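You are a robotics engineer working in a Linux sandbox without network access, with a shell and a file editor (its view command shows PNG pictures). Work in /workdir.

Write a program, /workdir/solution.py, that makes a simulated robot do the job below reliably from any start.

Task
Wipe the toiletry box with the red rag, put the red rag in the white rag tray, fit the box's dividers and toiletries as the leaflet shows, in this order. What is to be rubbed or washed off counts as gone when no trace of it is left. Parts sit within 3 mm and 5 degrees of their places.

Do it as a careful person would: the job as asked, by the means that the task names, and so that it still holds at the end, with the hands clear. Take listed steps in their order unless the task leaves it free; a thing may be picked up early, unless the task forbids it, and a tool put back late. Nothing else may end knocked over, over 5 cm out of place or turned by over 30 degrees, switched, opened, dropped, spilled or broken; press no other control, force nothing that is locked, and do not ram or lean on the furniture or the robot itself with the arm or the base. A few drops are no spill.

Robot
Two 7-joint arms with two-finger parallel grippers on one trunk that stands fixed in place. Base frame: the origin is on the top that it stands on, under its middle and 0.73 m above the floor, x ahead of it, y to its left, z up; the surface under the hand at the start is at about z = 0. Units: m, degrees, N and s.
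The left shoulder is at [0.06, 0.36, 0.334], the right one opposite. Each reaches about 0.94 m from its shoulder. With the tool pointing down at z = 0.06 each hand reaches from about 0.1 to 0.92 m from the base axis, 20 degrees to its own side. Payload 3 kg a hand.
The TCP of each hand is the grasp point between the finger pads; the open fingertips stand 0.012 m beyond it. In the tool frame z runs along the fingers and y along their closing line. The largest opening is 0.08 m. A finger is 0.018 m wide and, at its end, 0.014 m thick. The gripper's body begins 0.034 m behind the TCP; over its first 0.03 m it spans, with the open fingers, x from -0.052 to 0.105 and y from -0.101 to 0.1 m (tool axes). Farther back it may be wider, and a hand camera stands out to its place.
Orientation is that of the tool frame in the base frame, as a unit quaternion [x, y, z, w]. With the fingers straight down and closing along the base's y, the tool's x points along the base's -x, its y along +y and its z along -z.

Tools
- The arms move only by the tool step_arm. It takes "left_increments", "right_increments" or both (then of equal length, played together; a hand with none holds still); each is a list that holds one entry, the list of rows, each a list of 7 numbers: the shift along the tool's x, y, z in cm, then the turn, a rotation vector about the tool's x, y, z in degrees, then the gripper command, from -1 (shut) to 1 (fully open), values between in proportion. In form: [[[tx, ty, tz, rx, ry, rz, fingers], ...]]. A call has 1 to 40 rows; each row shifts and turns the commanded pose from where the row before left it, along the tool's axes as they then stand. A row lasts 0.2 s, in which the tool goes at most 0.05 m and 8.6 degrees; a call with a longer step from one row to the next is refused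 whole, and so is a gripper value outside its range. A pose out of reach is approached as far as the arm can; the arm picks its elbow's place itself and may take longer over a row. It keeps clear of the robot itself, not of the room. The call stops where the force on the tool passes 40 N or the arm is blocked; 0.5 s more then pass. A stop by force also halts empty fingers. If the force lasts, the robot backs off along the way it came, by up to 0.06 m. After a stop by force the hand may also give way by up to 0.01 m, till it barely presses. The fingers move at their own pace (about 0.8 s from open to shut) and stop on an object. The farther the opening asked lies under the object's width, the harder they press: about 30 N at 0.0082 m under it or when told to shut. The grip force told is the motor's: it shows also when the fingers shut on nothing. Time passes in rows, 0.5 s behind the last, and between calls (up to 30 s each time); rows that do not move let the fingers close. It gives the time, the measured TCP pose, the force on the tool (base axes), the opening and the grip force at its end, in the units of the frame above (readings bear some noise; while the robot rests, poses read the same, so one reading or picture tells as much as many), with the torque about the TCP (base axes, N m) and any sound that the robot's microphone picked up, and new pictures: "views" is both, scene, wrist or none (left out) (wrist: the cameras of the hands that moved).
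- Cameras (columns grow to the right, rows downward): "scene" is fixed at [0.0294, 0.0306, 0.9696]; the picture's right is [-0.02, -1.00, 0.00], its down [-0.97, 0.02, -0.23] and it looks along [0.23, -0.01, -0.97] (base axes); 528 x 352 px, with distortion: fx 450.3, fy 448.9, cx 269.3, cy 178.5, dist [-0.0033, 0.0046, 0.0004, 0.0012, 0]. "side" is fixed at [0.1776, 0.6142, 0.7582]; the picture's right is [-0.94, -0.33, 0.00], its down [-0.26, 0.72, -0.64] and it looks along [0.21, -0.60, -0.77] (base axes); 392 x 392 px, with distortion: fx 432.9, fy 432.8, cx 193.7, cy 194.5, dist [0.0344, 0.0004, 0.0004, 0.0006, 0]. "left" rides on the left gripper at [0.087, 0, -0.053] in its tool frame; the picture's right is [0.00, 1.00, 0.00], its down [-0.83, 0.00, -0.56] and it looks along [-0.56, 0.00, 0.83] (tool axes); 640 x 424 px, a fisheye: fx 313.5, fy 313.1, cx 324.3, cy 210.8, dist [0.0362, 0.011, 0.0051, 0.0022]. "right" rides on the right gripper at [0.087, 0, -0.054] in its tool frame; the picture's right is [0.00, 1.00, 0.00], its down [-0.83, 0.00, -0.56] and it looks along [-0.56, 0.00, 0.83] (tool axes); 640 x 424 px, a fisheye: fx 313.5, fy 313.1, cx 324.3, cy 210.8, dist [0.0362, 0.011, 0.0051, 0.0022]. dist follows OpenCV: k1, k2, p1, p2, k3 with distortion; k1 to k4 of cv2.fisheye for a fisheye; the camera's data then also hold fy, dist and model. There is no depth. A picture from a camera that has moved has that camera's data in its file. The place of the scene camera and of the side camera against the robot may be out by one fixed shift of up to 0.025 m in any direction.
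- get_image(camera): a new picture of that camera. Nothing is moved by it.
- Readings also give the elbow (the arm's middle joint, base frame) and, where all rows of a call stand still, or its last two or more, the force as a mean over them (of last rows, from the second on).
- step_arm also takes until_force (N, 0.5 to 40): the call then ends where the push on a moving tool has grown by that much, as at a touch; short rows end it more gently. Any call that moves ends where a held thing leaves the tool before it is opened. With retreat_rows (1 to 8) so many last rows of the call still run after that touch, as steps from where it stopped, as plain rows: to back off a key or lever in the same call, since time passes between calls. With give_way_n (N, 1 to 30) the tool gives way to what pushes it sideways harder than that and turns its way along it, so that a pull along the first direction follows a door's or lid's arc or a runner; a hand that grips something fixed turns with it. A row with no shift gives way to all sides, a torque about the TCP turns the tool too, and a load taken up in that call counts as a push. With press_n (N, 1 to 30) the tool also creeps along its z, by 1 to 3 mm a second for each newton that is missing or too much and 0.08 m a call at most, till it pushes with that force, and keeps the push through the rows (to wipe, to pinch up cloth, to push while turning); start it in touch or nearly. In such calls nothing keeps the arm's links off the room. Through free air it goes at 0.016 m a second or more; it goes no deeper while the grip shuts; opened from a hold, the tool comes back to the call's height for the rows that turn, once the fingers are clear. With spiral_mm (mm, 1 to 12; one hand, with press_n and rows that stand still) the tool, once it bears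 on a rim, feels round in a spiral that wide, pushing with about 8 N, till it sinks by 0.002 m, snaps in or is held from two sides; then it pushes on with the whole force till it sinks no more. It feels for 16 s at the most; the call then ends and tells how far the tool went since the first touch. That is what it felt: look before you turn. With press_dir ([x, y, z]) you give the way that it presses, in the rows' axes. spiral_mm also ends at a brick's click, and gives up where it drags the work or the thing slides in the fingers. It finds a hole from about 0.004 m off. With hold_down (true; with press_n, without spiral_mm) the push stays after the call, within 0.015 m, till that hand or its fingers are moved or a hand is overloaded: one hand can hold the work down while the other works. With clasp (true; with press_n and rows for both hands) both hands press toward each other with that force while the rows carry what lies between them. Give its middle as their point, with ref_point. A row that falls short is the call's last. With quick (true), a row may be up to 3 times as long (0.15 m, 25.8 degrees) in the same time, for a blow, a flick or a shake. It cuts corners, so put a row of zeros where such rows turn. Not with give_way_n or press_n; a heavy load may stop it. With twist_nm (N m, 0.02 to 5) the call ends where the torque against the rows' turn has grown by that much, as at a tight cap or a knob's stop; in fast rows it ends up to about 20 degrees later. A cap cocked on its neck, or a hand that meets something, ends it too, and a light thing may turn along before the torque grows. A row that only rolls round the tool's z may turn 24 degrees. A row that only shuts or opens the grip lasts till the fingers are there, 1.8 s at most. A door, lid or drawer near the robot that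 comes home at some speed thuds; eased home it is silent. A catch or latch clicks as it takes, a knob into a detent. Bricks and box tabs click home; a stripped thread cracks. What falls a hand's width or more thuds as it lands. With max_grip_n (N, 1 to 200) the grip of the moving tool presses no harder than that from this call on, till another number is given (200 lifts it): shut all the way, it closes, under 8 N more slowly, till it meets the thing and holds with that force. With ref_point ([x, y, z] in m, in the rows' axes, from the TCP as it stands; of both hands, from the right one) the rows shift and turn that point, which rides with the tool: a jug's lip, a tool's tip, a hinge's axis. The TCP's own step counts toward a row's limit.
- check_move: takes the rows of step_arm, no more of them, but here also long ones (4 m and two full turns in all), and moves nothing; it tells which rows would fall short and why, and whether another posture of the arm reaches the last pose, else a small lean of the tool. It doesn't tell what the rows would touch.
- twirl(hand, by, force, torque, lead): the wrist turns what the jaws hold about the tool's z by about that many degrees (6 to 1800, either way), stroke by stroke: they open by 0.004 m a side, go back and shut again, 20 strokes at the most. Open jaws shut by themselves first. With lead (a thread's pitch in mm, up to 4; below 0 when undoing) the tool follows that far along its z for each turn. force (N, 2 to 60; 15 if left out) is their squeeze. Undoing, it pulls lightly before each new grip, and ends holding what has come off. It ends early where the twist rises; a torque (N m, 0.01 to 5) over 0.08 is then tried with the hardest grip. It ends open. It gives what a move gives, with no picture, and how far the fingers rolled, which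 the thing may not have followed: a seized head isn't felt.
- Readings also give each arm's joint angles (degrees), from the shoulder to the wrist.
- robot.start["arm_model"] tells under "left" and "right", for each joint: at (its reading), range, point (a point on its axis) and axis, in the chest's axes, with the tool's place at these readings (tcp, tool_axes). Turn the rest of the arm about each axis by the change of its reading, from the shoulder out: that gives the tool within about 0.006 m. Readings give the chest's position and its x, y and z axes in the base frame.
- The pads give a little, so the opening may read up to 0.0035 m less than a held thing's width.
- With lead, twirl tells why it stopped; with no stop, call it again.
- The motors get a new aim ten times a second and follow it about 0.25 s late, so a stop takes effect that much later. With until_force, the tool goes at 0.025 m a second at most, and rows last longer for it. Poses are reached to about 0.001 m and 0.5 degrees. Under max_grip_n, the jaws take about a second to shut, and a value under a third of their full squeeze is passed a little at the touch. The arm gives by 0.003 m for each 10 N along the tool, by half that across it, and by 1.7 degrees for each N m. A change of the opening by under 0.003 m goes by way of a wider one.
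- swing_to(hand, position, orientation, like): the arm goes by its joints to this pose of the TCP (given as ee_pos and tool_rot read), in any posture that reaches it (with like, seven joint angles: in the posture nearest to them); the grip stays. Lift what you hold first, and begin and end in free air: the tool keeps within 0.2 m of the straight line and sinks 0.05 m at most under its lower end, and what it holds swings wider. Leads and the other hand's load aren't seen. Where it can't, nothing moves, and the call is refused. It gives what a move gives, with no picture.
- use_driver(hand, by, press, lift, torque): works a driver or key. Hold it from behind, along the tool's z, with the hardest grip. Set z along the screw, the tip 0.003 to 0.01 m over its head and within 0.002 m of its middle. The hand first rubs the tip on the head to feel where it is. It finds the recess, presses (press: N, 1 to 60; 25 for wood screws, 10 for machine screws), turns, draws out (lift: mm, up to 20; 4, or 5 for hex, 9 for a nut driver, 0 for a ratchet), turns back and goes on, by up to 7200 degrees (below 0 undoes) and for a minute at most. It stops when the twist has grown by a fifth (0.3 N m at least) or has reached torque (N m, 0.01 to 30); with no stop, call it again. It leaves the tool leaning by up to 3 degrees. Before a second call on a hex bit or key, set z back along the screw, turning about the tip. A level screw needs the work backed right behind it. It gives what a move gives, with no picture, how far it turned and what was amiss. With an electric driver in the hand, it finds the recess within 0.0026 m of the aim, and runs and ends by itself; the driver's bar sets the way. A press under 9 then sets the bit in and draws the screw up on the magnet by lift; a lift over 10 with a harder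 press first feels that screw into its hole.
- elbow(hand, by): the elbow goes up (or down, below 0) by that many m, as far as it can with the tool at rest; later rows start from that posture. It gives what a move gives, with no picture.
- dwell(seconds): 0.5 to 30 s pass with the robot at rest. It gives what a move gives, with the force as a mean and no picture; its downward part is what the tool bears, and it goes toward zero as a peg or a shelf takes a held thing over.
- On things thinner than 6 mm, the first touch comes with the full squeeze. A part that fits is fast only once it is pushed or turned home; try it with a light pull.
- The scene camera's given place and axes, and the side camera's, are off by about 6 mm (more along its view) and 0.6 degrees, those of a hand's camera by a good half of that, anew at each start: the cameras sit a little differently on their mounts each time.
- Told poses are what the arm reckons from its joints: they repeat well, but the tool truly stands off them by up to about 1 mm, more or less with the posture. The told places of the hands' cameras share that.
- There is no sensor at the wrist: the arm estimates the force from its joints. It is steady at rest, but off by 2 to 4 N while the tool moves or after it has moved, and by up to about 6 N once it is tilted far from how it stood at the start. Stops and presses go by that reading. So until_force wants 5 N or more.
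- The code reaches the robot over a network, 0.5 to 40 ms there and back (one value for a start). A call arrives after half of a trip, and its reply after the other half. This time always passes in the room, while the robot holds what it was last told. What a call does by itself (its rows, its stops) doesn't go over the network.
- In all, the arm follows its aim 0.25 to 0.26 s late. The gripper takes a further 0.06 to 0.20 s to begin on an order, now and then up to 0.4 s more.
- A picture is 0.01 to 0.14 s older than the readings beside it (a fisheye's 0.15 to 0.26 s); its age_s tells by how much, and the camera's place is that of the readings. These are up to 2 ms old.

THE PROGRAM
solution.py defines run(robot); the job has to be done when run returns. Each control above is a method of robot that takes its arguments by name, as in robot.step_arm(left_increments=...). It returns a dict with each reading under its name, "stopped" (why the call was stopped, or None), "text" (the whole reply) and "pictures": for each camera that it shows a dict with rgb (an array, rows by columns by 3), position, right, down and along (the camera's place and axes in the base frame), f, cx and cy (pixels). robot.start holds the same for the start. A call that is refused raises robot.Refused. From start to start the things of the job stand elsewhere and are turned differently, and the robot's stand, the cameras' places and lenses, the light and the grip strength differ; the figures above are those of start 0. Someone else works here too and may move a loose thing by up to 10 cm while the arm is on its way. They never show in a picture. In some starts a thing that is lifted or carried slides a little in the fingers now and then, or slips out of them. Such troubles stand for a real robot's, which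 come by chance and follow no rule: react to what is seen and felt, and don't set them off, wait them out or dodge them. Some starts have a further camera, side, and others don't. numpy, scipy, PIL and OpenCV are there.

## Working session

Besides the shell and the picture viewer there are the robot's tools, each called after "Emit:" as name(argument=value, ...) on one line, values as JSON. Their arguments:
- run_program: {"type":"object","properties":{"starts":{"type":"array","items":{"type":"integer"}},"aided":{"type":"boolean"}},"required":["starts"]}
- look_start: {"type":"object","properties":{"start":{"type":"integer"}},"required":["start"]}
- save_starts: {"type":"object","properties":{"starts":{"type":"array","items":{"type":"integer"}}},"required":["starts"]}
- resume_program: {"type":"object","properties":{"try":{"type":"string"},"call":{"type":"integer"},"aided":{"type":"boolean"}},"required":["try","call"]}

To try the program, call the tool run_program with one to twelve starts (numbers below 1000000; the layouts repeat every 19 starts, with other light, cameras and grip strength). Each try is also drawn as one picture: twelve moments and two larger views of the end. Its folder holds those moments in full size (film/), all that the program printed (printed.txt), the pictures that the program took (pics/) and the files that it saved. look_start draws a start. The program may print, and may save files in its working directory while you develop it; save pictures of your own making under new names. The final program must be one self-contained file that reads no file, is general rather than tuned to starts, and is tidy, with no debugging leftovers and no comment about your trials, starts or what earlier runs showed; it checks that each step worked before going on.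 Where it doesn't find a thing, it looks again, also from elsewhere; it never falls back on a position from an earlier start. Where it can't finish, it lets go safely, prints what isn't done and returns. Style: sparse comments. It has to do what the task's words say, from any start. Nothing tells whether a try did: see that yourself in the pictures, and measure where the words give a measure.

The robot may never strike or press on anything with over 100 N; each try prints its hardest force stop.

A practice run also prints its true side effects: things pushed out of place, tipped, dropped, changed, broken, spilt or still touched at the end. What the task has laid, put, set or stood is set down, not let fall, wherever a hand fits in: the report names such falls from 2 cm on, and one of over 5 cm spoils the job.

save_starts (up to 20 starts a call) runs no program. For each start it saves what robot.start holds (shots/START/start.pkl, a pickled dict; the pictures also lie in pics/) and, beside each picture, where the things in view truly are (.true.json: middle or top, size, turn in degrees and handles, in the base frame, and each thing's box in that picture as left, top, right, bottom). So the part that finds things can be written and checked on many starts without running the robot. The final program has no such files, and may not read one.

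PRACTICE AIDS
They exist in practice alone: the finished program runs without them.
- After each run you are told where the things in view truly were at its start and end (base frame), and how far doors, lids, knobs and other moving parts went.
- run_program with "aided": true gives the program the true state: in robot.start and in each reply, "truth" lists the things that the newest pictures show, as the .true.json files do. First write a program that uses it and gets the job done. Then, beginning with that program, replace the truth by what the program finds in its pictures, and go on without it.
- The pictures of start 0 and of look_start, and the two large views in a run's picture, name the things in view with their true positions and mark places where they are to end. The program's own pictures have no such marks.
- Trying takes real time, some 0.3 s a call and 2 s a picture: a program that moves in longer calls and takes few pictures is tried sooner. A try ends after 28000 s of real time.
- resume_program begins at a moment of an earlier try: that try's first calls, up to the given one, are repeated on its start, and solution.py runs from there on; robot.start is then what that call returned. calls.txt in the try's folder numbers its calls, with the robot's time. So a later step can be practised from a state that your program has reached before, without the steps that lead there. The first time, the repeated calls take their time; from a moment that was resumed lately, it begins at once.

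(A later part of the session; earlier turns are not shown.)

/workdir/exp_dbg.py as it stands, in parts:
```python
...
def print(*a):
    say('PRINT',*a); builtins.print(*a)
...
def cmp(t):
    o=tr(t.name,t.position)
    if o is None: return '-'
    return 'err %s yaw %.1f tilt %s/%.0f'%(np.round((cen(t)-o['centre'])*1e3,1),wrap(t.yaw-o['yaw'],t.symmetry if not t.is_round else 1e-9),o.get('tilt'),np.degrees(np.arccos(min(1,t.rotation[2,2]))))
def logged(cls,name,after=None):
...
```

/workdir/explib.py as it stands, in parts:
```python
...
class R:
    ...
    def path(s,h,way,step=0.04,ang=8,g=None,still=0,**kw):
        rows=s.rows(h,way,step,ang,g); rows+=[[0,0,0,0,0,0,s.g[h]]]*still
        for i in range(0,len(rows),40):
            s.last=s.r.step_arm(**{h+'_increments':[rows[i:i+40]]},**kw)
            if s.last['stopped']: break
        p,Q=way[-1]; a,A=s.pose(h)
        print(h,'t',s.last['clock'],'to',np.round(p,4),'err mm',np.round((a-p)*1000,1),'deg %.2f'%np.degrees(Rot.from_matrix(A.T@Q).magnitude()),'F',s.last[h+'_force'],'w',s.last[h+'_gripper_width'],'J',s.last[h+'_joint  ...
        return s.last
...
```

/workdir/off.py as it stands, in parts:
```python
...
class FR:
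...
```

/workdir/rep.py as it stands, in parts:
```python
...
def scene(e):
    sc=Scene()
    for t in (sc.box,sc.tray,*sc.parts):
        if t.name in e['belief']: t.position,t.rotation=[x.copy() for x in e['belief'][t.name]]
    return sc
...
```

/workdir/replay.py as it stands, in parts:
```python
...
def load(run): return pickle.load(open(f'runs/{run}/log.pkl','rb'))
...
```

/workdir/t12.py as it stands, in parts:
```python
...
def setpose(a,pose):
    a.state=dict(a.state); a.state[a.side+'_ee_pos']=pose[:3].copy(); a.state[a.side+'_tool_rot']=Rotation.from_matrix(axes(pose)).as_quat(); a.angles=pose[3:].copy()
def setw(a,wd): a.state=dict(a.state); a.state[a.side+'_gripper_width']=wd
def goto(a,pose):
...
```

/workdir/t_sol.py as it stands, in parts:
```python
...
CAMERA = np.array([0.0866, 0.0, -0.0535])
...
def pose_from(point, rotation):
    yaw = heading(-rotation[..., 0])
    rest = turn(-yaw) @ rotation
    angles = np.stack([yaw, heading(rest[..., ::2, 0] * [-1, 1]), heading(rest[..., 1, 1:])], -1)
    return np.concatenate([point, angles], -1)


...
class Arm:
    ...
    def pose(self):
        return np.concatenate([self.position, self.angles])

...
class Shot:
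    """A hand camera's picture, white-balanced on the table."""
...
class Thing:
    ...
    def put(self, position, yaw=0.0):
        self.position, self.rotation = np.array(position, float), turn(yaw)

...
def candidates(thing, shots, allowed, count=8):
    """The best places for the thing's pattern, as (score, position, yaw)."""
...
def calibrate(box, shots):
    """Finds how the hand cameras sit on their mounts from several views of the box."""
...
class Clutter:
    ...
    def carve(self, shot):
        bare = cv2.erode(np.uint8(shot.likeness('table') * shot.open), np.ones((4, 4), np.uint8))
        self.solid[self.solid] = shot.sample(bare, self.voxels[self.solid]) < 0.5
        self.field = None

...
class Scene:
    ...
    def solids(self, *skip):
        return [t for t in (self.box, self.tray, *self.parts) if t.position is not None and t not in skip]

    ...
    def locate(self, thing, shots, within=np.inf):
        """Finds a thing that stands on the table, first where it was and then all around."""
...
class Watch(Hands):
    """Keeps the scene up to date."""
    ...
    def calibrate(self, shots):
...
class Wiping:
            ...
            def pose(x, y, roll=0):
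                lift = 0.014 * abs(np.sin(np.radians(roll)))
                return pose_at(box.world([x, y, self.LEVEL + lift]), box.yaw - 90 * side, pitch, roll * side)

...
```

```bash
cd /workdir; cp solution_clean_039.py solution.py; cat runs/040_start140/pics/162_left.json | tr -d ' \n'; echo; ls runs/040_start140/pics/*.png | xargs -n1 basename | tr '\n' ' '; echo;  ls runs/040_start144/pics/*.png | xargs -n1 basename | tr '\n' ' '; echo; cat src/g_scene.py src/i_watch.py
```

```text
{"position":[0.249,-0.1694,0.3281],"right":[0.9614,0.2752,0.0005],"down":[0.2752,-0.9614,0.0084],"along":[0.0028,-0.0081,-1.0],"f":313.5,"cx":324.3,"cy":210.8,"fy":313.1,"dist":[0.0362,0.011,0.0051,0.0022],"model":"fisheye","age_s":0.237}
000_left.png 000_right.png 000_scene.png 000_side.png 008_right.png 011_right.png 018_left.png 022_left.png 026_left.png 032_right.png 036_right.png 040_right.png 053_left.png 076_left.png 097_left.png 100_left.png 112_right.png 127_left.png 130_left.png 134_left.png 139_left.png 141_left.png 148_left.png 159_left.png 162_left.png 166_left.png 169_left.png 172_left.png 175_left.png 178_left.png 181_left.png 185_left.png 188_left.png 191_left.png 194_left.png 197_left.png 200_left.png 204_left.png 207_left.png 210_left.png 213_left.png 216_left.png 219_left.png 222_left.png 226_left.png 229_left.png 232_left.png 235_left.png 238_left.png 241_left.png 
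000_left.png 000_right.png 000_scene.png 000_side.png 008_right.png 011_right.png 017_left.png 021_left.png 025_left.png 031_right.png 035_right.png 040_right.png 052_left.png 075_left.png 096_left.png 099_left.png 111_right.png 117_left.png 120_left.png 128_left.png 132_left.png 135_left.png 142_left.png 153_left.png 156_left.png 161_left.png 165_left.png 168_left.png 175_left.png 185_left.png 189_left.png 196_left.png 200_left.png 203_left.png 211_left.png 224_right.png 227_right.png 241_right.png 244_right.png 247_right.png 250_right.png 253_right.png 256_right.png 262_left.png 267_right.png 273_left.png 305_right.png 308_right.png 323_left.png 326_left.png 329_left.png 332_left.png 335_left.png 338_left.png 341_left.png 345_left.png 348_left.png 351_left.png 354_left.png 357_left.png 360_left.png 363_left.png 366_left.png 370_left.png 373_left.png 376_left.png 379_left.png 382_left.png 385_left.png 388_left.png 391_left.png 394_left.png 


class Clutter:
    """How high unknown things can be, given where the bare table has been seen."""
    PITCH, LEVELS = 0.01, 29

    def __init__(self):
        self.grid = Grid([-0.1, -0.75], [0.72, 0.7], self.PITCH).points
        self.heights = (np.arange(self.LEVELS) + 0.3) * self.PITCH
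        self.voxels = self.grid[:, :, None] + self.heights[:, None] * Z
        self.solid = np.ones(self.voxels.shape[:3], bool)
        self.solid[self.grid[:, 0, 0] < 0.45, :, 17:] = False
        self.solid[(self.grid[:, :, 0] < 0.155) & (abs(self.grid[:, :, 1]) < 0.5)] = False
        self.field = None

    def carve(self, shot):
        bare = cv2.erode(np.uint8(shot.likeness('table') * shot.open), np.ones((4, 4), np.uint8))
        self.solid[self.solid] = shot.sample(bare, self.voxels[self.solid]) < 0.5
        self.field = None

    def vacate(self, prisms):
        self.solid[distance(self.grid, prisms) < 0.013] = False
        self.field = None

    def shape(self):
        x = self.grid[:, :, 0]
        ground = ndimage.binary_opening(self.solid[:, :, 0], np.ones((2, 2)))
        standing = np.cumprod(self.solid, 2).astype(bool) & ground[:, :, None]
        # Toward the wall stand leaflets, which are hollow and lean back.
        front = np.where(ground & (x > 0.45), x, 9).min(0)
        leaning = self.solid & (self.heights < (1.8 * (x - front) + 0.035)[:, :, None])
        return np.where((x > 0.45)[:, :, None], leaning, standing)

    def distance(self, points):
        if self.field is None:
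            solid = np.pad(self.shape(), ((0, 0), (0, 0), (0, 6)))
            self.field = (ndimage.distance_transform_edt(~solid) - ndimage.distance_transform_edt(solid)
                          + np.where(solid, 0.5, -0.5)) * self.PITCH
        cells = (points - self.voxels[0, 0, 0]) / self.PITCH
        return ndimage.map_coordinates(self.field, np.moveaxis(cells, -1, 0), order=1, mode='nearest')

    def covers(self, points):
        return self.distance(points * [1, 1, 0] + Z * 0.005) < -0.004


class Rag:
    name, in_holder = 'rag', False
    HANGING = tube(0.07, -0.1, -0.04, 0.03)

    def __init__(self):
        self.position = self.cells = None

    def find(self, shots):
        red = TABLE.view(shots, 'red', 0.024) > 0.35
        red = ndimage.binary_opening(ndimage.binary_fill_holes(ndimage.binary_closing(red, np.ones((6, 6)))),
                                     np.ones((4, 4)))
        labels, count = ndimage.label(red)
        areas = ndimage.sum(red, labels, range(1, count + 1)) * TABLE.pitch ** 2
        if count == 0 or areas.max() < 0.002:
            return False
        mask = labels == areas.argmax() + 1
        self.cells, self.depth = TABLE.points[mask], ndimage.distance_transform_edt(mask)[mask] * TABLE.pitch
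        self.position = self.cells.mean(0)
        return True

    def prisms(self):
        return [prism(cell, 0, 0, 0, 0.03, 0.012) for cell in self.cells[::23]]


class Scene:
    def __init__(self):
        self.box, self.tray, self.rag = Box('toiletry box'), Tray('rag tray'), Rag()
        self.long = Divider('long divider', 0.211)
        self.shorts = [Divider('first short divider', 0.131), Divider('second short divider', 0.131)]
        self.toiletries = [Balm('balm pot'), Lotion('lotion bottle'), Toner('toner bottle')]
        self.parts = [*self.shorts, self.long, *self.toiletries]
        self.clutter, self.dust, self.holder = Clutter(), None, {}
        # Where the fitted parts sit, in the box's frame.
        self.fitted = {}

    def solids(self, *skip):
        return [t for t in (self.box, self.tray, *self.parts) if t.position is not None and t not in skip]

    def gap(self, points, skip=(), table=True):
        prisms = [*FIXTURES, *self.holder.values(), *(p for thing in self.solids(*skip) for p in thing.prisms())]
        gap = np.minimum(distance(points, prisms), self.clutter.distance(points))
        return np.minimum(gap, points[..., 2] + 0.012) if table else gap

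    def clearance(self, poses, opening, skip=()):
        points = carried(poses, np.vstack([HAND_BODY, finger_points(opening)]))
        body, fingers = np.split(points[..., 2], [len(HAND_BODY)], 1)
        return np.minimum.reduce([self.gap(points, skip, False).min(1), body.min(1), 6 * fingers.min(1) + 0.009])

    def in_box(self, point):
        return bool((abs(self.box.local(point)[:2]) < [Box.L, Box.W]).all())

    def on_holder(self, part):
        return distance(part.world(part.middle) * [1, 1, 0], self.holder.values()) < 0

    def in_view(self, thing, shot):
        points = thing.world(thing.surface)
        return shot.sees(points[points[:, 2] > points[:, 2].max() - 0.02]).mean() > 0.9

    def follow_box(self):
        for part, (position, rotation) in self.fitted.items():
            part.position, part.rotation = self.box.world(position), self.box.rotation @ rotation

    def refine(self, thing, shots, error=0.006):
        """Fits the thing from where it is believed to be, and tells how well it fits."""
        nearest = min(np.linalg.norm(shot.origin - thing.position - Z * thing.blocks[-1][1][2]) for shot in shots)
        reaches = np.maximum(np.array([1, 0.6, 0.35, 0, 0]) * min(error * 315 / nearest, 16), [4, 4, 2.5, 1.5, 1.5])
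        freedom = spread(0.01, 0.01, 0.0008, yaw=0 if thing.is_round else 10)
        if not thing.upright:
            freedom[5] = 0.15
        elif thing is self.box:
            thing.put(thing.position * [1, 1, 0], thing.yaw)
            freedom = spread(0.01, 0.01, 0.0012, 0.15, 0.15, 10)
        elif isinstance(thing, Divider) and nearest < 0.14:
            freedom[0] = 0
        others = [t for t in self.solids(thing, self.tray) if not (thing in self.fitted and isinstance(t, Divider)
                                                                   and isinstance(thing, Divider))]
        share, count = fit(thing, shots, freedom, reaches, others, not thing.upright)
        free_ends = isinstance(thing, Divider) and thing.upright and freedom[0] and thing not in self.fitted
        if free_ends and slip_of(thing, shots):
            thing.position = thing.world(X * slip_of(thing, shots))
            share, count = fit(thing, shots, freedom, reaches, others)
        return share * min(1, count / (90 if thing is self.box else 22))

    def confirm(self, thing, shots, good=0.45, error=0.006):
        """Whether the thing still stands where it is believed to; if so, its place is made more exact."""
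        before = thing.place
        if self.refine(thing, shots, error) > good and np.linalg.norm(thing.position - before[0]) < error + 0.001:
            return self.found(thing)
        thing.position, thing.rotation = before
        return False

    def locate(self, thing, shots, within=np.inf):
        """Finds a thing that stands on the table, first where it was and then all around."""
        if thing is self.rag:
            return thing.find(shots) and self.found(thing)
        if not thing.upright:
            return self.confirm(thing, shots)
        if thing.position is not None and self.confirm(thing, shots, 0.62):
            return True
        before = thing.place
        good = 0.55 if isinstance(thing, (Box, Divider)) else 0.5
        taken = [t.footprint if t is self.box else t.prisms()[0] for t in self.solids(thing, self.tray)
                 if type(t) is type(thing) or (t is self.box and thing not in self.toiletries)]
        allowed = distance(TABLE.points, taken) > 0.012
        if before[0] is not None:
            allowed &= np.linalg.norm(TABLE.points - before[0], axis=-1) < within
        ranked = []
        for score, position, yaw in candidates(thing, shots, allowed):
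            for start in thing.yaws if isinstance(thing, Toner) else [yaw]:
                thing.put(position + Z * Box.FLOOR * (thing in self.toiletries and self.in_box(position)), start)
                quality = self.refine(thing, shots)
                if quality > good:
                    ranked.append((score + quality, thing.position, thing.rotation))
        thing.position, thing.rotation = max(ranked, key=lambda r: r[0])[1:] if ranked else before
        return bool(ranked) and self.found(thing)

    def is_free(self, taken, points):
        return ~self.clutter.covers(points) & (distance(points, taken) > 0.008)

    def guesses(self, part, shots, centre, reach):
        """Places where a part may lie or stand, going by what the pictures show besides the known things."""
        shots = [shot.without(self.solids(part, self.tray, *self.toiletries)) for shot in shots]
        # The wood of the box and of the holder would crowd out a part on the open table, so that is searched apart.
        places = [(score, middle - rotation @ part.middle, rotation)
                  for layers, taken in product(part.colours(), ([], [self.box.footprint, *self.holder.values()]))
                  for score, middle, rotation in tumbles(part, layers, shots, centre, reach,
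                                                         partial(self.is_free, taken))]
        near = np.linalg.norm(TABLE.points - centre * [1, 1, 0], axis=-1) < reach
        near &= self.is_free([p for other in self.solids(part, self.tray) for p in other.prisms()], TABLE.points)
        for part.foot in (0.02, 0.008, 0.0) if isinstance(part, Divider) else [0.0]:
            places += [(score, position, turn(yaw)) for score, position, yaw in candidates(part, shots, near, 2)]
        return [place[1:] for place in sorted(places, key=lambda place: -place[0])]

    def could_rest(self, part):
        """Whether there is room for the part where it is believed to be."""
        points = part.world(part.surface)
        taken = [p for other in self.solids(part, self.tray) if other.upright for p in other.prisms()]
        return (-0.006 < points[:, 2].min() < 0.06 and (distance(points, taken) < -0.0015).mean() < 0.2
                and np.median(distance(part.world(part.spine), taken)) > 0.003
                and self.clutter.covers(points).mean() < 0.6)

    def settle(self, part):
        """Lets a part stand straight, or lie flat, if it nearly does and nothing props it up."""
        before, lowest = part.place, part.world(part.surface)[:, 2].min()
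        if part.upright:
            part.put(part.world(part.middle) - part.middle - Z * lowest * (lowest < 0.003), part.yaw)
            part.foot = part.position[2]
        elif isinstance(part, Divider) and lowest < 0.006 and abs(part.rotation[2, 1]) > 0.93:
            part.lie_flat()
            if self.gap(part.world(part.surface), [part], table=False).min() < -0.002:
                part.position, part.rotation = before
        else:
            part.position = part.position - Z * lowest * (lowest < 0.003)

    def locate_fallen(self, part, shots, centre):
        """Finds a part in any attitude, from views that lie apart."""
        before, ranked, others = part.place, [], self.solids(part, self.tray)
        part.in_holder = False
        for (position, rotation), change in product(self.guesses(part, shots, centre, 0.22), part.lookalikes):
            part.position, part.rotation = position + rotation @ (part.middle - change @ part.middle), rotation @ change
            standing = isinstance(part, Divider) and abs(rotation[2, 2]) > 0.999
            freedom = spread(0.01, 0.01, 0.01, *[15 * (not standing)] * 2, 15)
            for reaches in ((4, 4) if standing else (9, 7, 5, 4), (4, 2.5, 1.5, 1.5)):
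                share = fit(part, shots, freedom, reaches, others, True)[0]
            quality = share + marked(part, shots, others)
            if share > 0.42 and quality > (0.62 if isinstance(part, Divider) else 0.42) and self.could_rest(part):
                ranked.append((quality, *part.place))
        part.position, part.rotation = max(ranked, key=lambda r: r[0])[1:] if ranked else before
        if ranked:
            self.settle(part)
        return bool(ranked) and self.found(part)

    def found(self, thing):
        footprint = [thing.footprint] if thing is self.box else thing.prisms()
        if thing.in_holder:
            self.holder[thing] = prism(thing.position, thing.yaw, 0.05, 0.022, 0.02)
        self.clutter.vacate([*footprint, *self.holder.values()])
        if thing is self.box:
            self.follow_box()
        return True


class Watch(Hands):
    """Keeps the scene up to date."""

    def get_ready(self):
        for arm in self.arms:
            arm.move(at_height(arm.pose, 0.38))
        self.park(self.left)
        for attempt in range(4):
            shots = self.survey(attempt)
            for _, position, yaw in candidates(self.scene.box, shots, True, count=1):
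                self.scene.box.put(position, yaw)
                if self.calibrate(shots):
                    return self.take_stock(shots)
        raise Failure('the toiletry box is not to be found')

    def survey(self, attempt=0):
        shots = []
        for arm, point in ((self.right, [0.36, -0.22, 0.45]), (self.right, [0.3, 0.02, 0.42]),
                           (self.left, [0.36, 0.36, 0.45])):
            away = [[0, 0, 0], [0.06, -0.08, -0.02], [0.03, 0.09, -0.02], [0.1, 0, 0]][attempt % 4]
            self.go(arm, camera_at(np.add(point, away), 0, CAMERA_PITCH))
            shots.append(self.snap(arm))
        return shots

    def calibrate(self, shots):
        box, views = self.scene.box, []
        for arm in self.arms:
            for side in (-1, 1):
                yaw = arm.azimuth(box.position) + 65 * side * arm.sign
                views.append(self.look_at(arm, box.position, 0.27, yaw) or self.view(arm, box.position))
        shots += views
        for position, yaw in ((box.position, box.yaw), (box.position, box.yaw + 180)):
            box.put(position, yaw)
            agreement = calibrate(box, shots)[-4:]
            if min(agreement) > 0.6 and np.mean(agreement) > 0.72:
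                self.scene.dust = np.mean([speckle(box, view) for view in views], 0)
                return True
        return False

    def take_stock(self, shots):
        scene = self.scene
        for thing in (scene.box, scene.tray, scene.rag, scene.long, *scene.shorts, *scene.toiletries):
            if not scene.locate(thing, shots):
                self.search(thing)

    def search(self, thing):
        scene, tried = self.scene, []
        may_fall = thing in scene.parts and thing.position is not None
        if may_fall and self.examine(thing, thing.position):
            return
        for attempt in range(4):
            shots = self.survey(attempt)
            if not may_fall and scene.locate(thing, shots):
                return
            for position, rotation in scene.guesses(thing, shots, X * 0.33, 0.45) if may_fall else []:
                middle = position + rotation @ thing.middle
                if len(tried) < 2 * (attempt + 1) and all(np.linalg.norm(middle - point) > 0.08 for point in tried):
                    tried.append(middle)
                    if self.examine(thing, middle):
                        return
        raise Failure(f'the {thing.name} is not to be found')

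    def examine(self, part, point, earlier=()):
        """Looks for a part near the point from three sides, be it standing or not. Minds what it may have hit."""
        scene, point = self.scene, point * [1, 1, 0]
        arm = self.handiest(point)
        yaw = arm.azimuth(point)
        shots = [self.view(arm, point + offset, yaw) for offset in ring(0.07, 3) @ turn(yaw + 180).T]
        scene.fitted.pop(part, None)
        part.position = None
        scene.locate(scene.box, shots, 0.15)
        for other in scene.solids(part, scene.box, scene.tray):
            if sum(scene.in_view(other, shot) for shot in shots) > 1 and np.linalg.norm(other.position - point) < 0.2:
                seated = other in scene.fitted and isinstance(other, Divider)
                if not seated and not scene.confirm(other, shots, 0.5, 0.003):
                    scene.fitted.pop(other, None)
                    scene.locate_fallen(other, shots, other.position)
        part.put(point)
        if not scene.locate_fallen(part, [*shots, *earlier], point):
            return False
        middle = part.world(part.middle)
        return bool(earlier) or np.linalg.norm((middle - point)[:2]) < 0.11 or self.examine(part, middle, shots)

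    def find_dropped(self):
        if self.dropped is self.scene.rag:
            self.find(self.handiest(self.dropped.position), self.dropped)
        elif self.dropped:
            self.dropped.put(self.dropped.position, self.dropped.yaw)
            self.search(self.dropped)
        self.dropped = None

    def find(self, arm, thing, yaw=None):
        """Looks where the thing was last seen, and farther if need be. Minds its neighbours too.

        Gives the picture, if the thing was found in it.
        """
        scene = self.scene
        shots = [self.view(arm, thing.world(thing.middle) * [1, 1, 0] if thing in scene.parts else thing.position, yaw)]
        if not scene.locate(thing, shots, 0.15):
            return self.search(thing)
        for other in scene.solids(thing, scene.tray, *scene.fitted):
            if np.linalg.norm(other.position - thing.position) < 0.25 and scene.in_view(other, shots[0]):
                scene.locate(other, shots, 0.15)
        return shots[0]

    def look_around(self, thing):
        """Views from several sides show how far unknown things near it really reach."""
        arm = self.handiest(thing.position)
        outward = Y * np.sign(thing.position[1])
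        for offset in (0.05 * outward + 0.13 * X, 0.04 * outward, 0.05 * outward - 0.08 * X):
            self.look_at(arm, thing.position + offset, 0.33)
```

```bash
cd /workdir && sed -n 1,140p src/h_hands.py; sed -n 20,75p src/d_shot.py
```

```text
class Trouble(Exception):
    """A step went wrong in a way that another try may mend."""


def camera_at(point, yaw, pitch):
    pose = pose_at(point, yaw, pitch)
    return shifted(pose, -axes(pose) @ CAMERA)


def at_height(pose, z):
    return shifted(pose, Z * (z - pose[..., 2:3]))


class Hands:
    """Moves the arms clear of the scene, and looks at it."""
    PARK = {'left': pose_at([0.38, 0.5, 0.36], 10, 15), 'right': pose_at([0.34, -0.58, 0.36], -25, 15)}

    def __init__(self, robot):
        self.robot, self.scene = robot, Scene()
        self.left, self.right = self.arms = Arm(robot, 'left'), Arm(robot, 'right')
        self.active = self.pointing = self.dropped = None

    def other(self, arm):
        return self.left if arm is self.right else self.right

    def holder(self):
        return next((arm for arm in self.arms if arm.load), None)

    def handiest(self, point):
        return min(self.arms, key=lambda arm: abs(np.linalg.norm(point[:2] - arm.shoulder[:2]) - 0.48)
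                   + bool(arm.load))

    def snap(self, arm):
        shot = Shot(self.robot.get_image(camera=arm.side)['pictures'][arm.side], arm)
        self.scene.clutter.carve(shot)
        return shot

    def rating(self, arm, poses, opening, skip=(), rise=0.09, least=0.003):
        """Above zero for poses that the arm can take and leave upward; more is better."""
        margin = np.minimum(arm.joints(poses)[1], arm.joints(shifted(poses, Z * rise))[1])
        margin[arm.was_refused(poses)] = -1
        gap = np.full(len(poses), -1.0)
        if (margin > 0).any():
            gap[margin > 0] = self.scene.clearance(poses[margin > 0], opening, skip)
        return np.where(gap > least, 4 * np.sqrt(1000 * gap.clip(0, 0.015)) + 2 * np.sqrt(margin.clip(0, 16)), -1000)

    def room(self, arm, poses):
        gap = self.scene.clearance(poses, max(arm.opening, arm.width), [arm.load])
        if arm.load is self.scene.rag:
            gap = np.minimum(gap, self.scene.gap(poses[:, None, :3] + Rag.HANGING).min(1))
        elif arm.load:
            points = (arm.load.world(arm.load.surface) - arm.position) @ arm.rotation
            gap = np.minimum(gap, self.scene.gap(carried(poses, points) - Z * arm.load.SAG, [arm.load]).min(1))
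        return gap

    def is_cramped(self, arm, pose):
        return pose[2] < 0.3 and np.linalg.norm((pose[:3] - self.other(arm).shoulder)[:2]) < 0.2

    def make_way(self, arm, goal):
        """Parks the other arm. It points inward for a goal beside its shoulder, which is narrowest from the front."""
        other = self.other(arm)
        if self.pointing is arm:
            self.pointing = None
        if not self.is_cramped(arm, goal):
            if self.pointing and not arm.load:
                self.park(other)
        elif not (self.pointing or other.load):
            if self.reaches(other, pose_at([0.555, 0.13 * other.sign, 0.42], -25 * other.sign, 10)):
                other.lift_elbow()
                self.active, self.pointing = None, other
        if self.active is other:
            self.park(other)

    def porch(self, arm, pose):
        """Beside the other arm's shoulder there is no way up, so there the hand comes and goes sideways."""
        if self.is_cramped(arm, pose):
            way = np.linspace(pose, shifted(pose, [0, 0.13 * arm.sign, 0.025]), 8)
            room = self.room(arm, way)
            if room.min() > min(room[0], 0.008) - 0.003:
                return [way[-1]]
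        return []

    def route(self, arm, goal, beyond, lead):
        tail = [*self.porch(arm, goal), goal]
        start, end = [arm.pose, *lead][-1], tail[0]
        need = min(0.016, *self.room(arm, shifted(np.array([start, end]), Z * 0.4)) - 0.001)
        slack = min(0, *arm.joints([start, end])[1]) - 1
        hub = np.array([0.36, 0.02 * arm.sign])
        for turns in ([], [0.5], [0, 1]):
            refusals = 0
            for height in np.arange(min(start[2], end[2]), 0.44, 0.02):
                a, b = at_height(start, max(height, start[2])), at_height(end, max(height, end[2]))
                across = [a, *(np.r_[hub, (a + share * (b - a))[2:]] for share in turns), b]
                if self.room(arm, np.vstack([a, between(across, 0.02, 10)])).min() < need:
                    continue
                if arm.joints(between([start, *across, end], 0.03, 15))[1].min() < slack:
                    continue
                if arm.can_follow([*lead, *across, *tail, shifted(goal, Z * beyond)]):
                    return [*lead, *across, *tail]
                refusals += 1
                if refusals == 3:
                    break

    def reaches(self, arm, goal, above=0.0):
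        """Goes up, across and down to so far above the goal, if there is a way to the goal itself."""
        self.make_way(arm, goal)
        self.active = arm
        goal, raised = arm.unwound(goal), shifted(arm.pose, Z * 0.09)
        route = partial(self.route, arm, shifted(goal, Z * above), -above)
        way = route(self.porch(arm, arm.pose))
        if not way and self.is_cramped(arm, arm.pose):
            way = route([raised, *self.porch(arm, raised)])
        if way:
            self.run(arm, *way, step=0.025 if arm.load else 0.04, rest=1)
            if np.linalg.norm(arm.position - way[-1][:3]) < 0.01:
                return True
        arm.refused.append(goal)
        return False

    def go(self, arm, goal):
        if not self.reaches(arm, goal):
            raise Trouble('no clear way for the arm')

    def run(self, arm, *way, **options):
        """Moves with the load in mind, and tells whether a touch ended the move."""
        load = arm.load if isinstance(arm.load, Thing) else None
        if load:
            position, rotation = (load.position - arm.position) @ arm.rotation, arm.rotation.T @ load.rotation
        stopped = arm.move(*way, **options)
        if load:
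            load.position, load.rotation = arm.position + arm.rotation @ position, arm.rotation @ rotation
        self.check_load(arm)
        if stopped and 'until_force' not in options and 'press_n' not in options:
            raise Trouble(stopped)
        return bool(stopped)

    def check_load(self, arm):
        if arm.load and arm.width < (0.001 if arm.load is self.scene.rag else 0.0025):
    'plywood': lambda r, b, v: ramp(v, 0.75, 1.4) * ramp(r - b, 0.12, 0.22) * ramp(r - b, 0.6, 0.45),
    'shaded plywood': lambda r, b, v: ramp(v, 0.5, 0.9) * ramp(r - b, 0.12, 0.22) * ramp(r - b, 0.6, 0.45),
    'veneer': lambda r, b, v: ramp(v, 0.8, 1.3) * ramp(r - b, 0.15, 0.28) * ramp(r - b, 0.72, 0.62),
    'shaded veneer': lambda r, b, v: ramp(v, 0.45, 0.85) * ramp(r - b, 0.15, 0.28) * ramp(r - b, 0.72, 0.62),
    'white': lambda r, b, v: ramp(v, 0.7, 1.2) * ramp(np.hypot(r, b), 0.12, 0.07),
    'orange': lambda r, b, v: ramp(r - b, 0.38, 0.6) * ramp(b, -0.1, -0.2) * ramp(v, 0.3, 0.5),
    'green': lambda r, b, v: ramp(r + b, -0.3, -0.5) * ramp(r, -0.1, -0.2),
    'pink': lambda r, b, v: ramp(b, 0.03, 0.08) * ramp(r, 0.03, 0.08) * ramp(r - b, 0.3, 0.2),
    'red': lambda r, b, v: ramp(r, 0.07, 0.12) * ramp(abs(b + 0.035) - 0.1 * r, 0.065, 0.035) * ramp(v, 0.25, 0.4),
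}


class Shot:
    """A hand camera's picture, white-balanced on the table."""

    def __init__(self, picture, arm):
        self.arm, self.pose, self.channels = arm, arm.pose, {}
        self.lens = picture['dist']
        self.focal = np.array([picture['f'], picture['fy']])
        self.centre = np.array([picture['cx'], picture['cy']])
        # Reckoned from the TCP, so that what is seen agrees with where the fingers go.
        self.told_origin = arm.position + arm.rotation @ CAMERA
        frame = np.array([picture['right'], picture['down'], picture['along']]).T
        self.told_frame = Rotation.from_matrix(frame).as_matrix()
        self.place()
        self.tcp, self.tool = arm.position, arm.rotation
        self.size = np.array(picture['rgb'].shape[1::-1])
        self.open = self.unblocked(arm.width)
        self.balance(picture['rgb'].astype(np.float32))

    def place(self, nudge=np.zeros(6)):
        mount = self.arm.mount
        self.origin = self.told_origin + self.told_frame @ mount[:3] + nudge[:3]
        self.frame = (Rotation.from_rotvec(nudge[3:]).as_matrix() @ self.told_frame
                      @ Rotation.from_rotvec(mount[3:]).as_matrix())

    def bend(self, angle):
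        k, a2 = self.lens, angle * angle
        return 1 + a2 * (k[0] + a2 * (k[1] + a2 * (k[2] + a2 * k[3])))

    def project(self, points):
        local = (points - self.origin) @ self.frame
        radius = np.hypot(local[..., 0], local[..., 1]) + 1e-12
        angle = np.arctan2(radius, local[..., 2])
        return local[..., :2] * (angle * self.bend(angle) / radius)[..., None] * self.focal + self.centre

    def rays(self, pixels):
        flat = (pixels - self.centre) / self.focal
        angle = radius = np.linalg.norm(flat, axis=-1, keepdims=True) + 1e-12
        for _ in range(8):
            angle = radius / self.bend(angle)
        return np.concatenate([flat / radius * np.sin(angle), np.cos(angle)], -1) @ self.frame.T

    def on_level(self, pixels, height):
        rays = self.rays(pixels)
        return self.origin + rays * ((height - self.origin[2]) / np.minimum(rays[..., 2], -1e-3))[..., None]
```

```bash
cd /workdir && cat > rebuild.py <<'EOF'
from off import *
import json,glob,os
from PIL import Image
def pic(run,name):
    d=json.load(open(f'runs/{run}/pics/{name}.json')); d={k:np.array(v) if isinstance(v,list) else v for k,v in d.items()}
    d['rgb']=np.array(Image.open(f'runs/{run}/pics/{name}.png').convert('RGB')); return d
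a_=np.radians(34); C=np.array([[0,1,0],[-np.cos(a_),0,-np.sin(a_)],[-np.sin(a_),0,np.cos(a_)]]).T
def shot(w,run,name,width=0.08):
    p=pic(run,name); a=w.left if 'left' in name else w.right
    R=Rotation.from_matrix(np.array([p['right'],p['down'],p['along']]).T@C.T)
    pos=p['position']-R.as_matrix()@CAMERA
    a.state=dict(a.state); a.state[a.side+'_ee_pos']=pos; a.state[a.side+'_tool_rot']=R.as_quat(); a.state[a.side+'_gripper_width']=width
    a.angles=pose_from(pos,R.as_matrix())[3:]
    s=Shot(p,a); w.scene.clutter.carve(s); return s
def names(run): return [os.path.basename(f)[:-4] for f in sorted(glob.glob(f'runs/{run}/pics/*.png')) if not os.path.basename(f).startswith('000')]
def show(sc):
    for t in sc.solids(): print('  ',t.name,(t.position*1e3).round(1),'yaw %.1f'%t.yaw,t.upright,t.in_holder)
def stock(run):
    w=Watch(FR(0)); sc=w.scene; N=names(run); use=[shot(w,run,n) for n in N[:7]]
    sc.box.put(*candidates(sc.box,use[:3],True,count=1)[0][1:])
    for position, yaw in ((sc.box.position, sc.box.yaw), (sc.box.position, sc.box.yaw + 180)):
        sc.box.put(position,yaw); ag=calibrate(sc.box,use)[-4:]
        if min(ag)>.6 and np.mean(ag)>.72: break
    print([sc.locate(t,use) for t in (sc.box,sc.tray,sc.rag,sc.long,*sc.shorts,*sc.toiletries)]); show(sc)
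    return w,N
EOF
cat > t70.py <<'EOF'
from rebuild import *
run='040_start140'
w,N=stock(run); sc=w.scene
S_={}
for n in N[7:]:
    S_[n]=s=shot(w,run,n); print(n,(s.tcp*1e3).round(),s.pose[3:].round())
    if n>'178': break
pickle.dump((w.scene,),open('v/s140.pkl','wb'))
from dbg import sheet
Image.fromarray(np.vstack([np.hstack([pic(run,n)['rgb'] for n in r]) for r in (['127_left','130_left'],['159_left','162_left'],['166_left','169_left'])])).save('v/a.png')
EOF
time python t70.py; sed -n 100,170p runs/040_start140/calls.txt | tr '\n' ';'; sed -n 140,200p src/h_hands.py
```

```text
[True, True, True, True, True, True, True, True, True]
   toiletry box [240.1   1.1  -0.2] yaw -178.8 True False
   rag tray [441.8 250.5  -0.1] yaw 89.4 True False
   first short divider [ 253.2 -169.3    7.7] yaw 4.7 True True
   second short divider [ 250.1 -129.5    7.8] yaw 4.7 True True
   long divider [ 256.7 -209.1    7.7] yaw 4.7 True True
   balm pot [ 437.7 -104.3    0.5] yaw 0.0 True False
   lotion bottle [ 419.  -213.5    0.3] yaw 0.0 True False
   toner bottle [ 273.  -287.4   -0.1] yaw 68.5 True False
040_right [363. 251. 206.] [-0. 34. -0.]
053_left [282.   7. 205.] [10. 34.  0.]
076_left [242. -41. 205.] [-89.  34.  -0.]
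097_left [240. -41. 205.] [-89.  34.  -0.]
100_left [444. 208. 205.] [-89.  33.   0.]
112_right [401. 252. 206.] [179.  34.  -0.]
127_left [ 215. -152.  205.] [154.  34.  -0.]
130_left [ 223. -172.   81.] [-175.   -0.    0.]
134_left [ 223. -172.   49.] [-175.   -0.    0.]
139_left [206. -31. 198.] [-89.   0.  -0.]
141_left [206. -28. 131.] [-88.  -1.   0.]
148_left [206. -33.  79.] [-89.  -0.   0.]
159_left [ 382. -222.  236.] [-89.  34.  -0.]
162_left [ 261. -210.  236.] [-74.  34.   0.]
166_left [ 200. -209.  236.] [-44.  34.  -0.]
169_left [ 417. -200.  236.] [-29.  33.  -0.]
172_left [ 287. -190.  235.] [-29.  34.   0.]
175_left [ 207. -200.  236.] [-29.  33.  -0.]
178_left [ 416. -201.  234.] [-29.  34.   0.]
100 222.6 s step_arm;101 222.6 s get_image;102 223.2 s check_move;103 225.9 s step_arm;104 226.0 s get_image;105 226.8 s step_arm;106 228.5 s step_arm;107 229.6 s step_arm;108 229.6 s get_image;109 231.0 s step_arm;110 231.3 s check_move;111 236.1 s step_arm;112 236.1 s get_image;113 241.0 s step_arm;114 241.1 s get_image;115 244.1 s step_arm;116 245.2 s step_arm;117 252.9 s step_arm;118 260.7 s step_arm;119 261.8 s step_arm;120 261.8 s get_image;121 265.4 s step_arm;122 267.0 s step_arm;123 267.9 s step_arm;124 269.0 s step_arm;125 270.4 s step_arm;126 272.8 s step_arm;127 273.8 s step_arm;128 274.5 s check_move;129 277.3 s step_arm;130 277.3 s get_image;131 277.7 s check_move;132 279.6 s step_arm;133 279.6 s get_image;134 279.9 s check_move;135 282.0 s step_arm;136 282.0 s get_image;137 283.4 s check_move;138 285.7 s step_arm;139 285.8 s get_image;140 286.0 s check_move;141 288.0 s step_arm;142 288.0 s get_image;143 288.2 s check_move;144 289.9 s step_arm;145 290.0 s get_image;146 291.6 s check_move;147 293.9 s step_arm;148 293.9 s get_image;149 294.2 s check_move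;150 296.1 s step_arm;151 296.2 s get_image;152 296.4 s check_move;153 298.2 s step_arm;154 298.2 s get_image;155 299.7 s check_move;156 302.1 s step_arm;157 302.1 s get_image;158 302.3 s check_move;159 304.2 s step_arm;160 304.3 s get_image;161 304.5 s check_move;162 306.3 s step_arm;163 306.3 s get_image;164 307.9 s check_move;165 310.3 s step_arm;166 310.3 s get_image;167 310.6 s check_move;168 312.5 s step_arm;169 312.5 s get_image;170 312.9 s check_move;        if arm.load and arm.width < (0.001 if arm.load is self.scene.rag else 0.0025):
            self.dropped, arm.load = arm.load, None
            self.dropped.position = arm.position * [1, 1, 0]
            raise Trouble(f'the {self.dropped.name} slipped out')

    def lower(self, arm, pose, force=10):
        """Goes down to the pose until something resists, and tells how far above it that was."""
        for _ in range(3):
            height = arm.position[2]
            if not self.run(arm, pose, until_force=force) or arm.position[2] > height - 0.003:
                break
            if arm.position[2] < pose[2] + 0.004:
                break
        return arm.position[2] - pose[2]

    def back_off(self):
        """Takes the working hand straight up, with its load if it has one."""
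        arm = self.active
        if arm and arm.position[2] < 0.19:
            if not arm.load and arm.opening < arm.width - 0.001:
                arm.set_fingers(arm.width + 0.014)
            with suppress(Trouble):
                self.run(arm, at_height(arm.pose, 0.2), step=0.015)

    def park(self, arm):
        self.go(arm, self.PARK[arm.side])
        if arm.twist > 25 and not arm.load:
            arm.lift_elbow()
        self.active = None

    def untwist(self):
        if self.active and self.active.twist > 50:
            with suppress(Trouble):
                self.park(self.active)

    def look_at(self, arm, point, height, yaw=None):
        """A picture from above the point, with the hand turned to about that yaw, if the arm gets there."""
        yaw = arm.angles[0] if yaw is None else yaw
        arm.opening = arm.opening if arm.load else 0.08
        poses, costs = [], []
        for pitch in (34, 22, 10):
            for turned in range(-180, 180, 15):
                for rise in (0, 0.05):
                    back = turn(yaw + turned) @ X * (height - point[2]) * np.tan(np.radians(34 - pitch)) * 0.6
                    poses.append(camera_at([*(point - back)[:2], height + rise], yaw + turned, pitch))
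                    costs.append(0.12 * abs(turned) + 0.3 * (34 - pitch) + 60 * rise)
        poses = arm.unwound(poses)
        ratings = self.rating(arm, poses, 0.08, [arm.load], rise=0)
        ratings[self.room(arm, poses) < 0.02] = -1000
        for _ in range(6):
            ratings[arm.was_refused(poses)] = -1000
            k = np.argmax(ratings - costs)
            if ratings[k] > 0 and self.reaches(arm, poses[k]):
                return self.snap(arm)

    def view(self, arm, point, yaw=None):
        shot = self.look_at(arm, point, 0.3, yaw)
        if not shot and not self.other(arm).load:
            shot = self.look_at(self.other(arm), point, 0.3)
        return shot or self.look_at(arm, 0.75 * point + [0.08, 0, 0], 0.38) or self.snap(arm)
real	0m12.689s
user	0m14.088s
sys	0m0.218s
```

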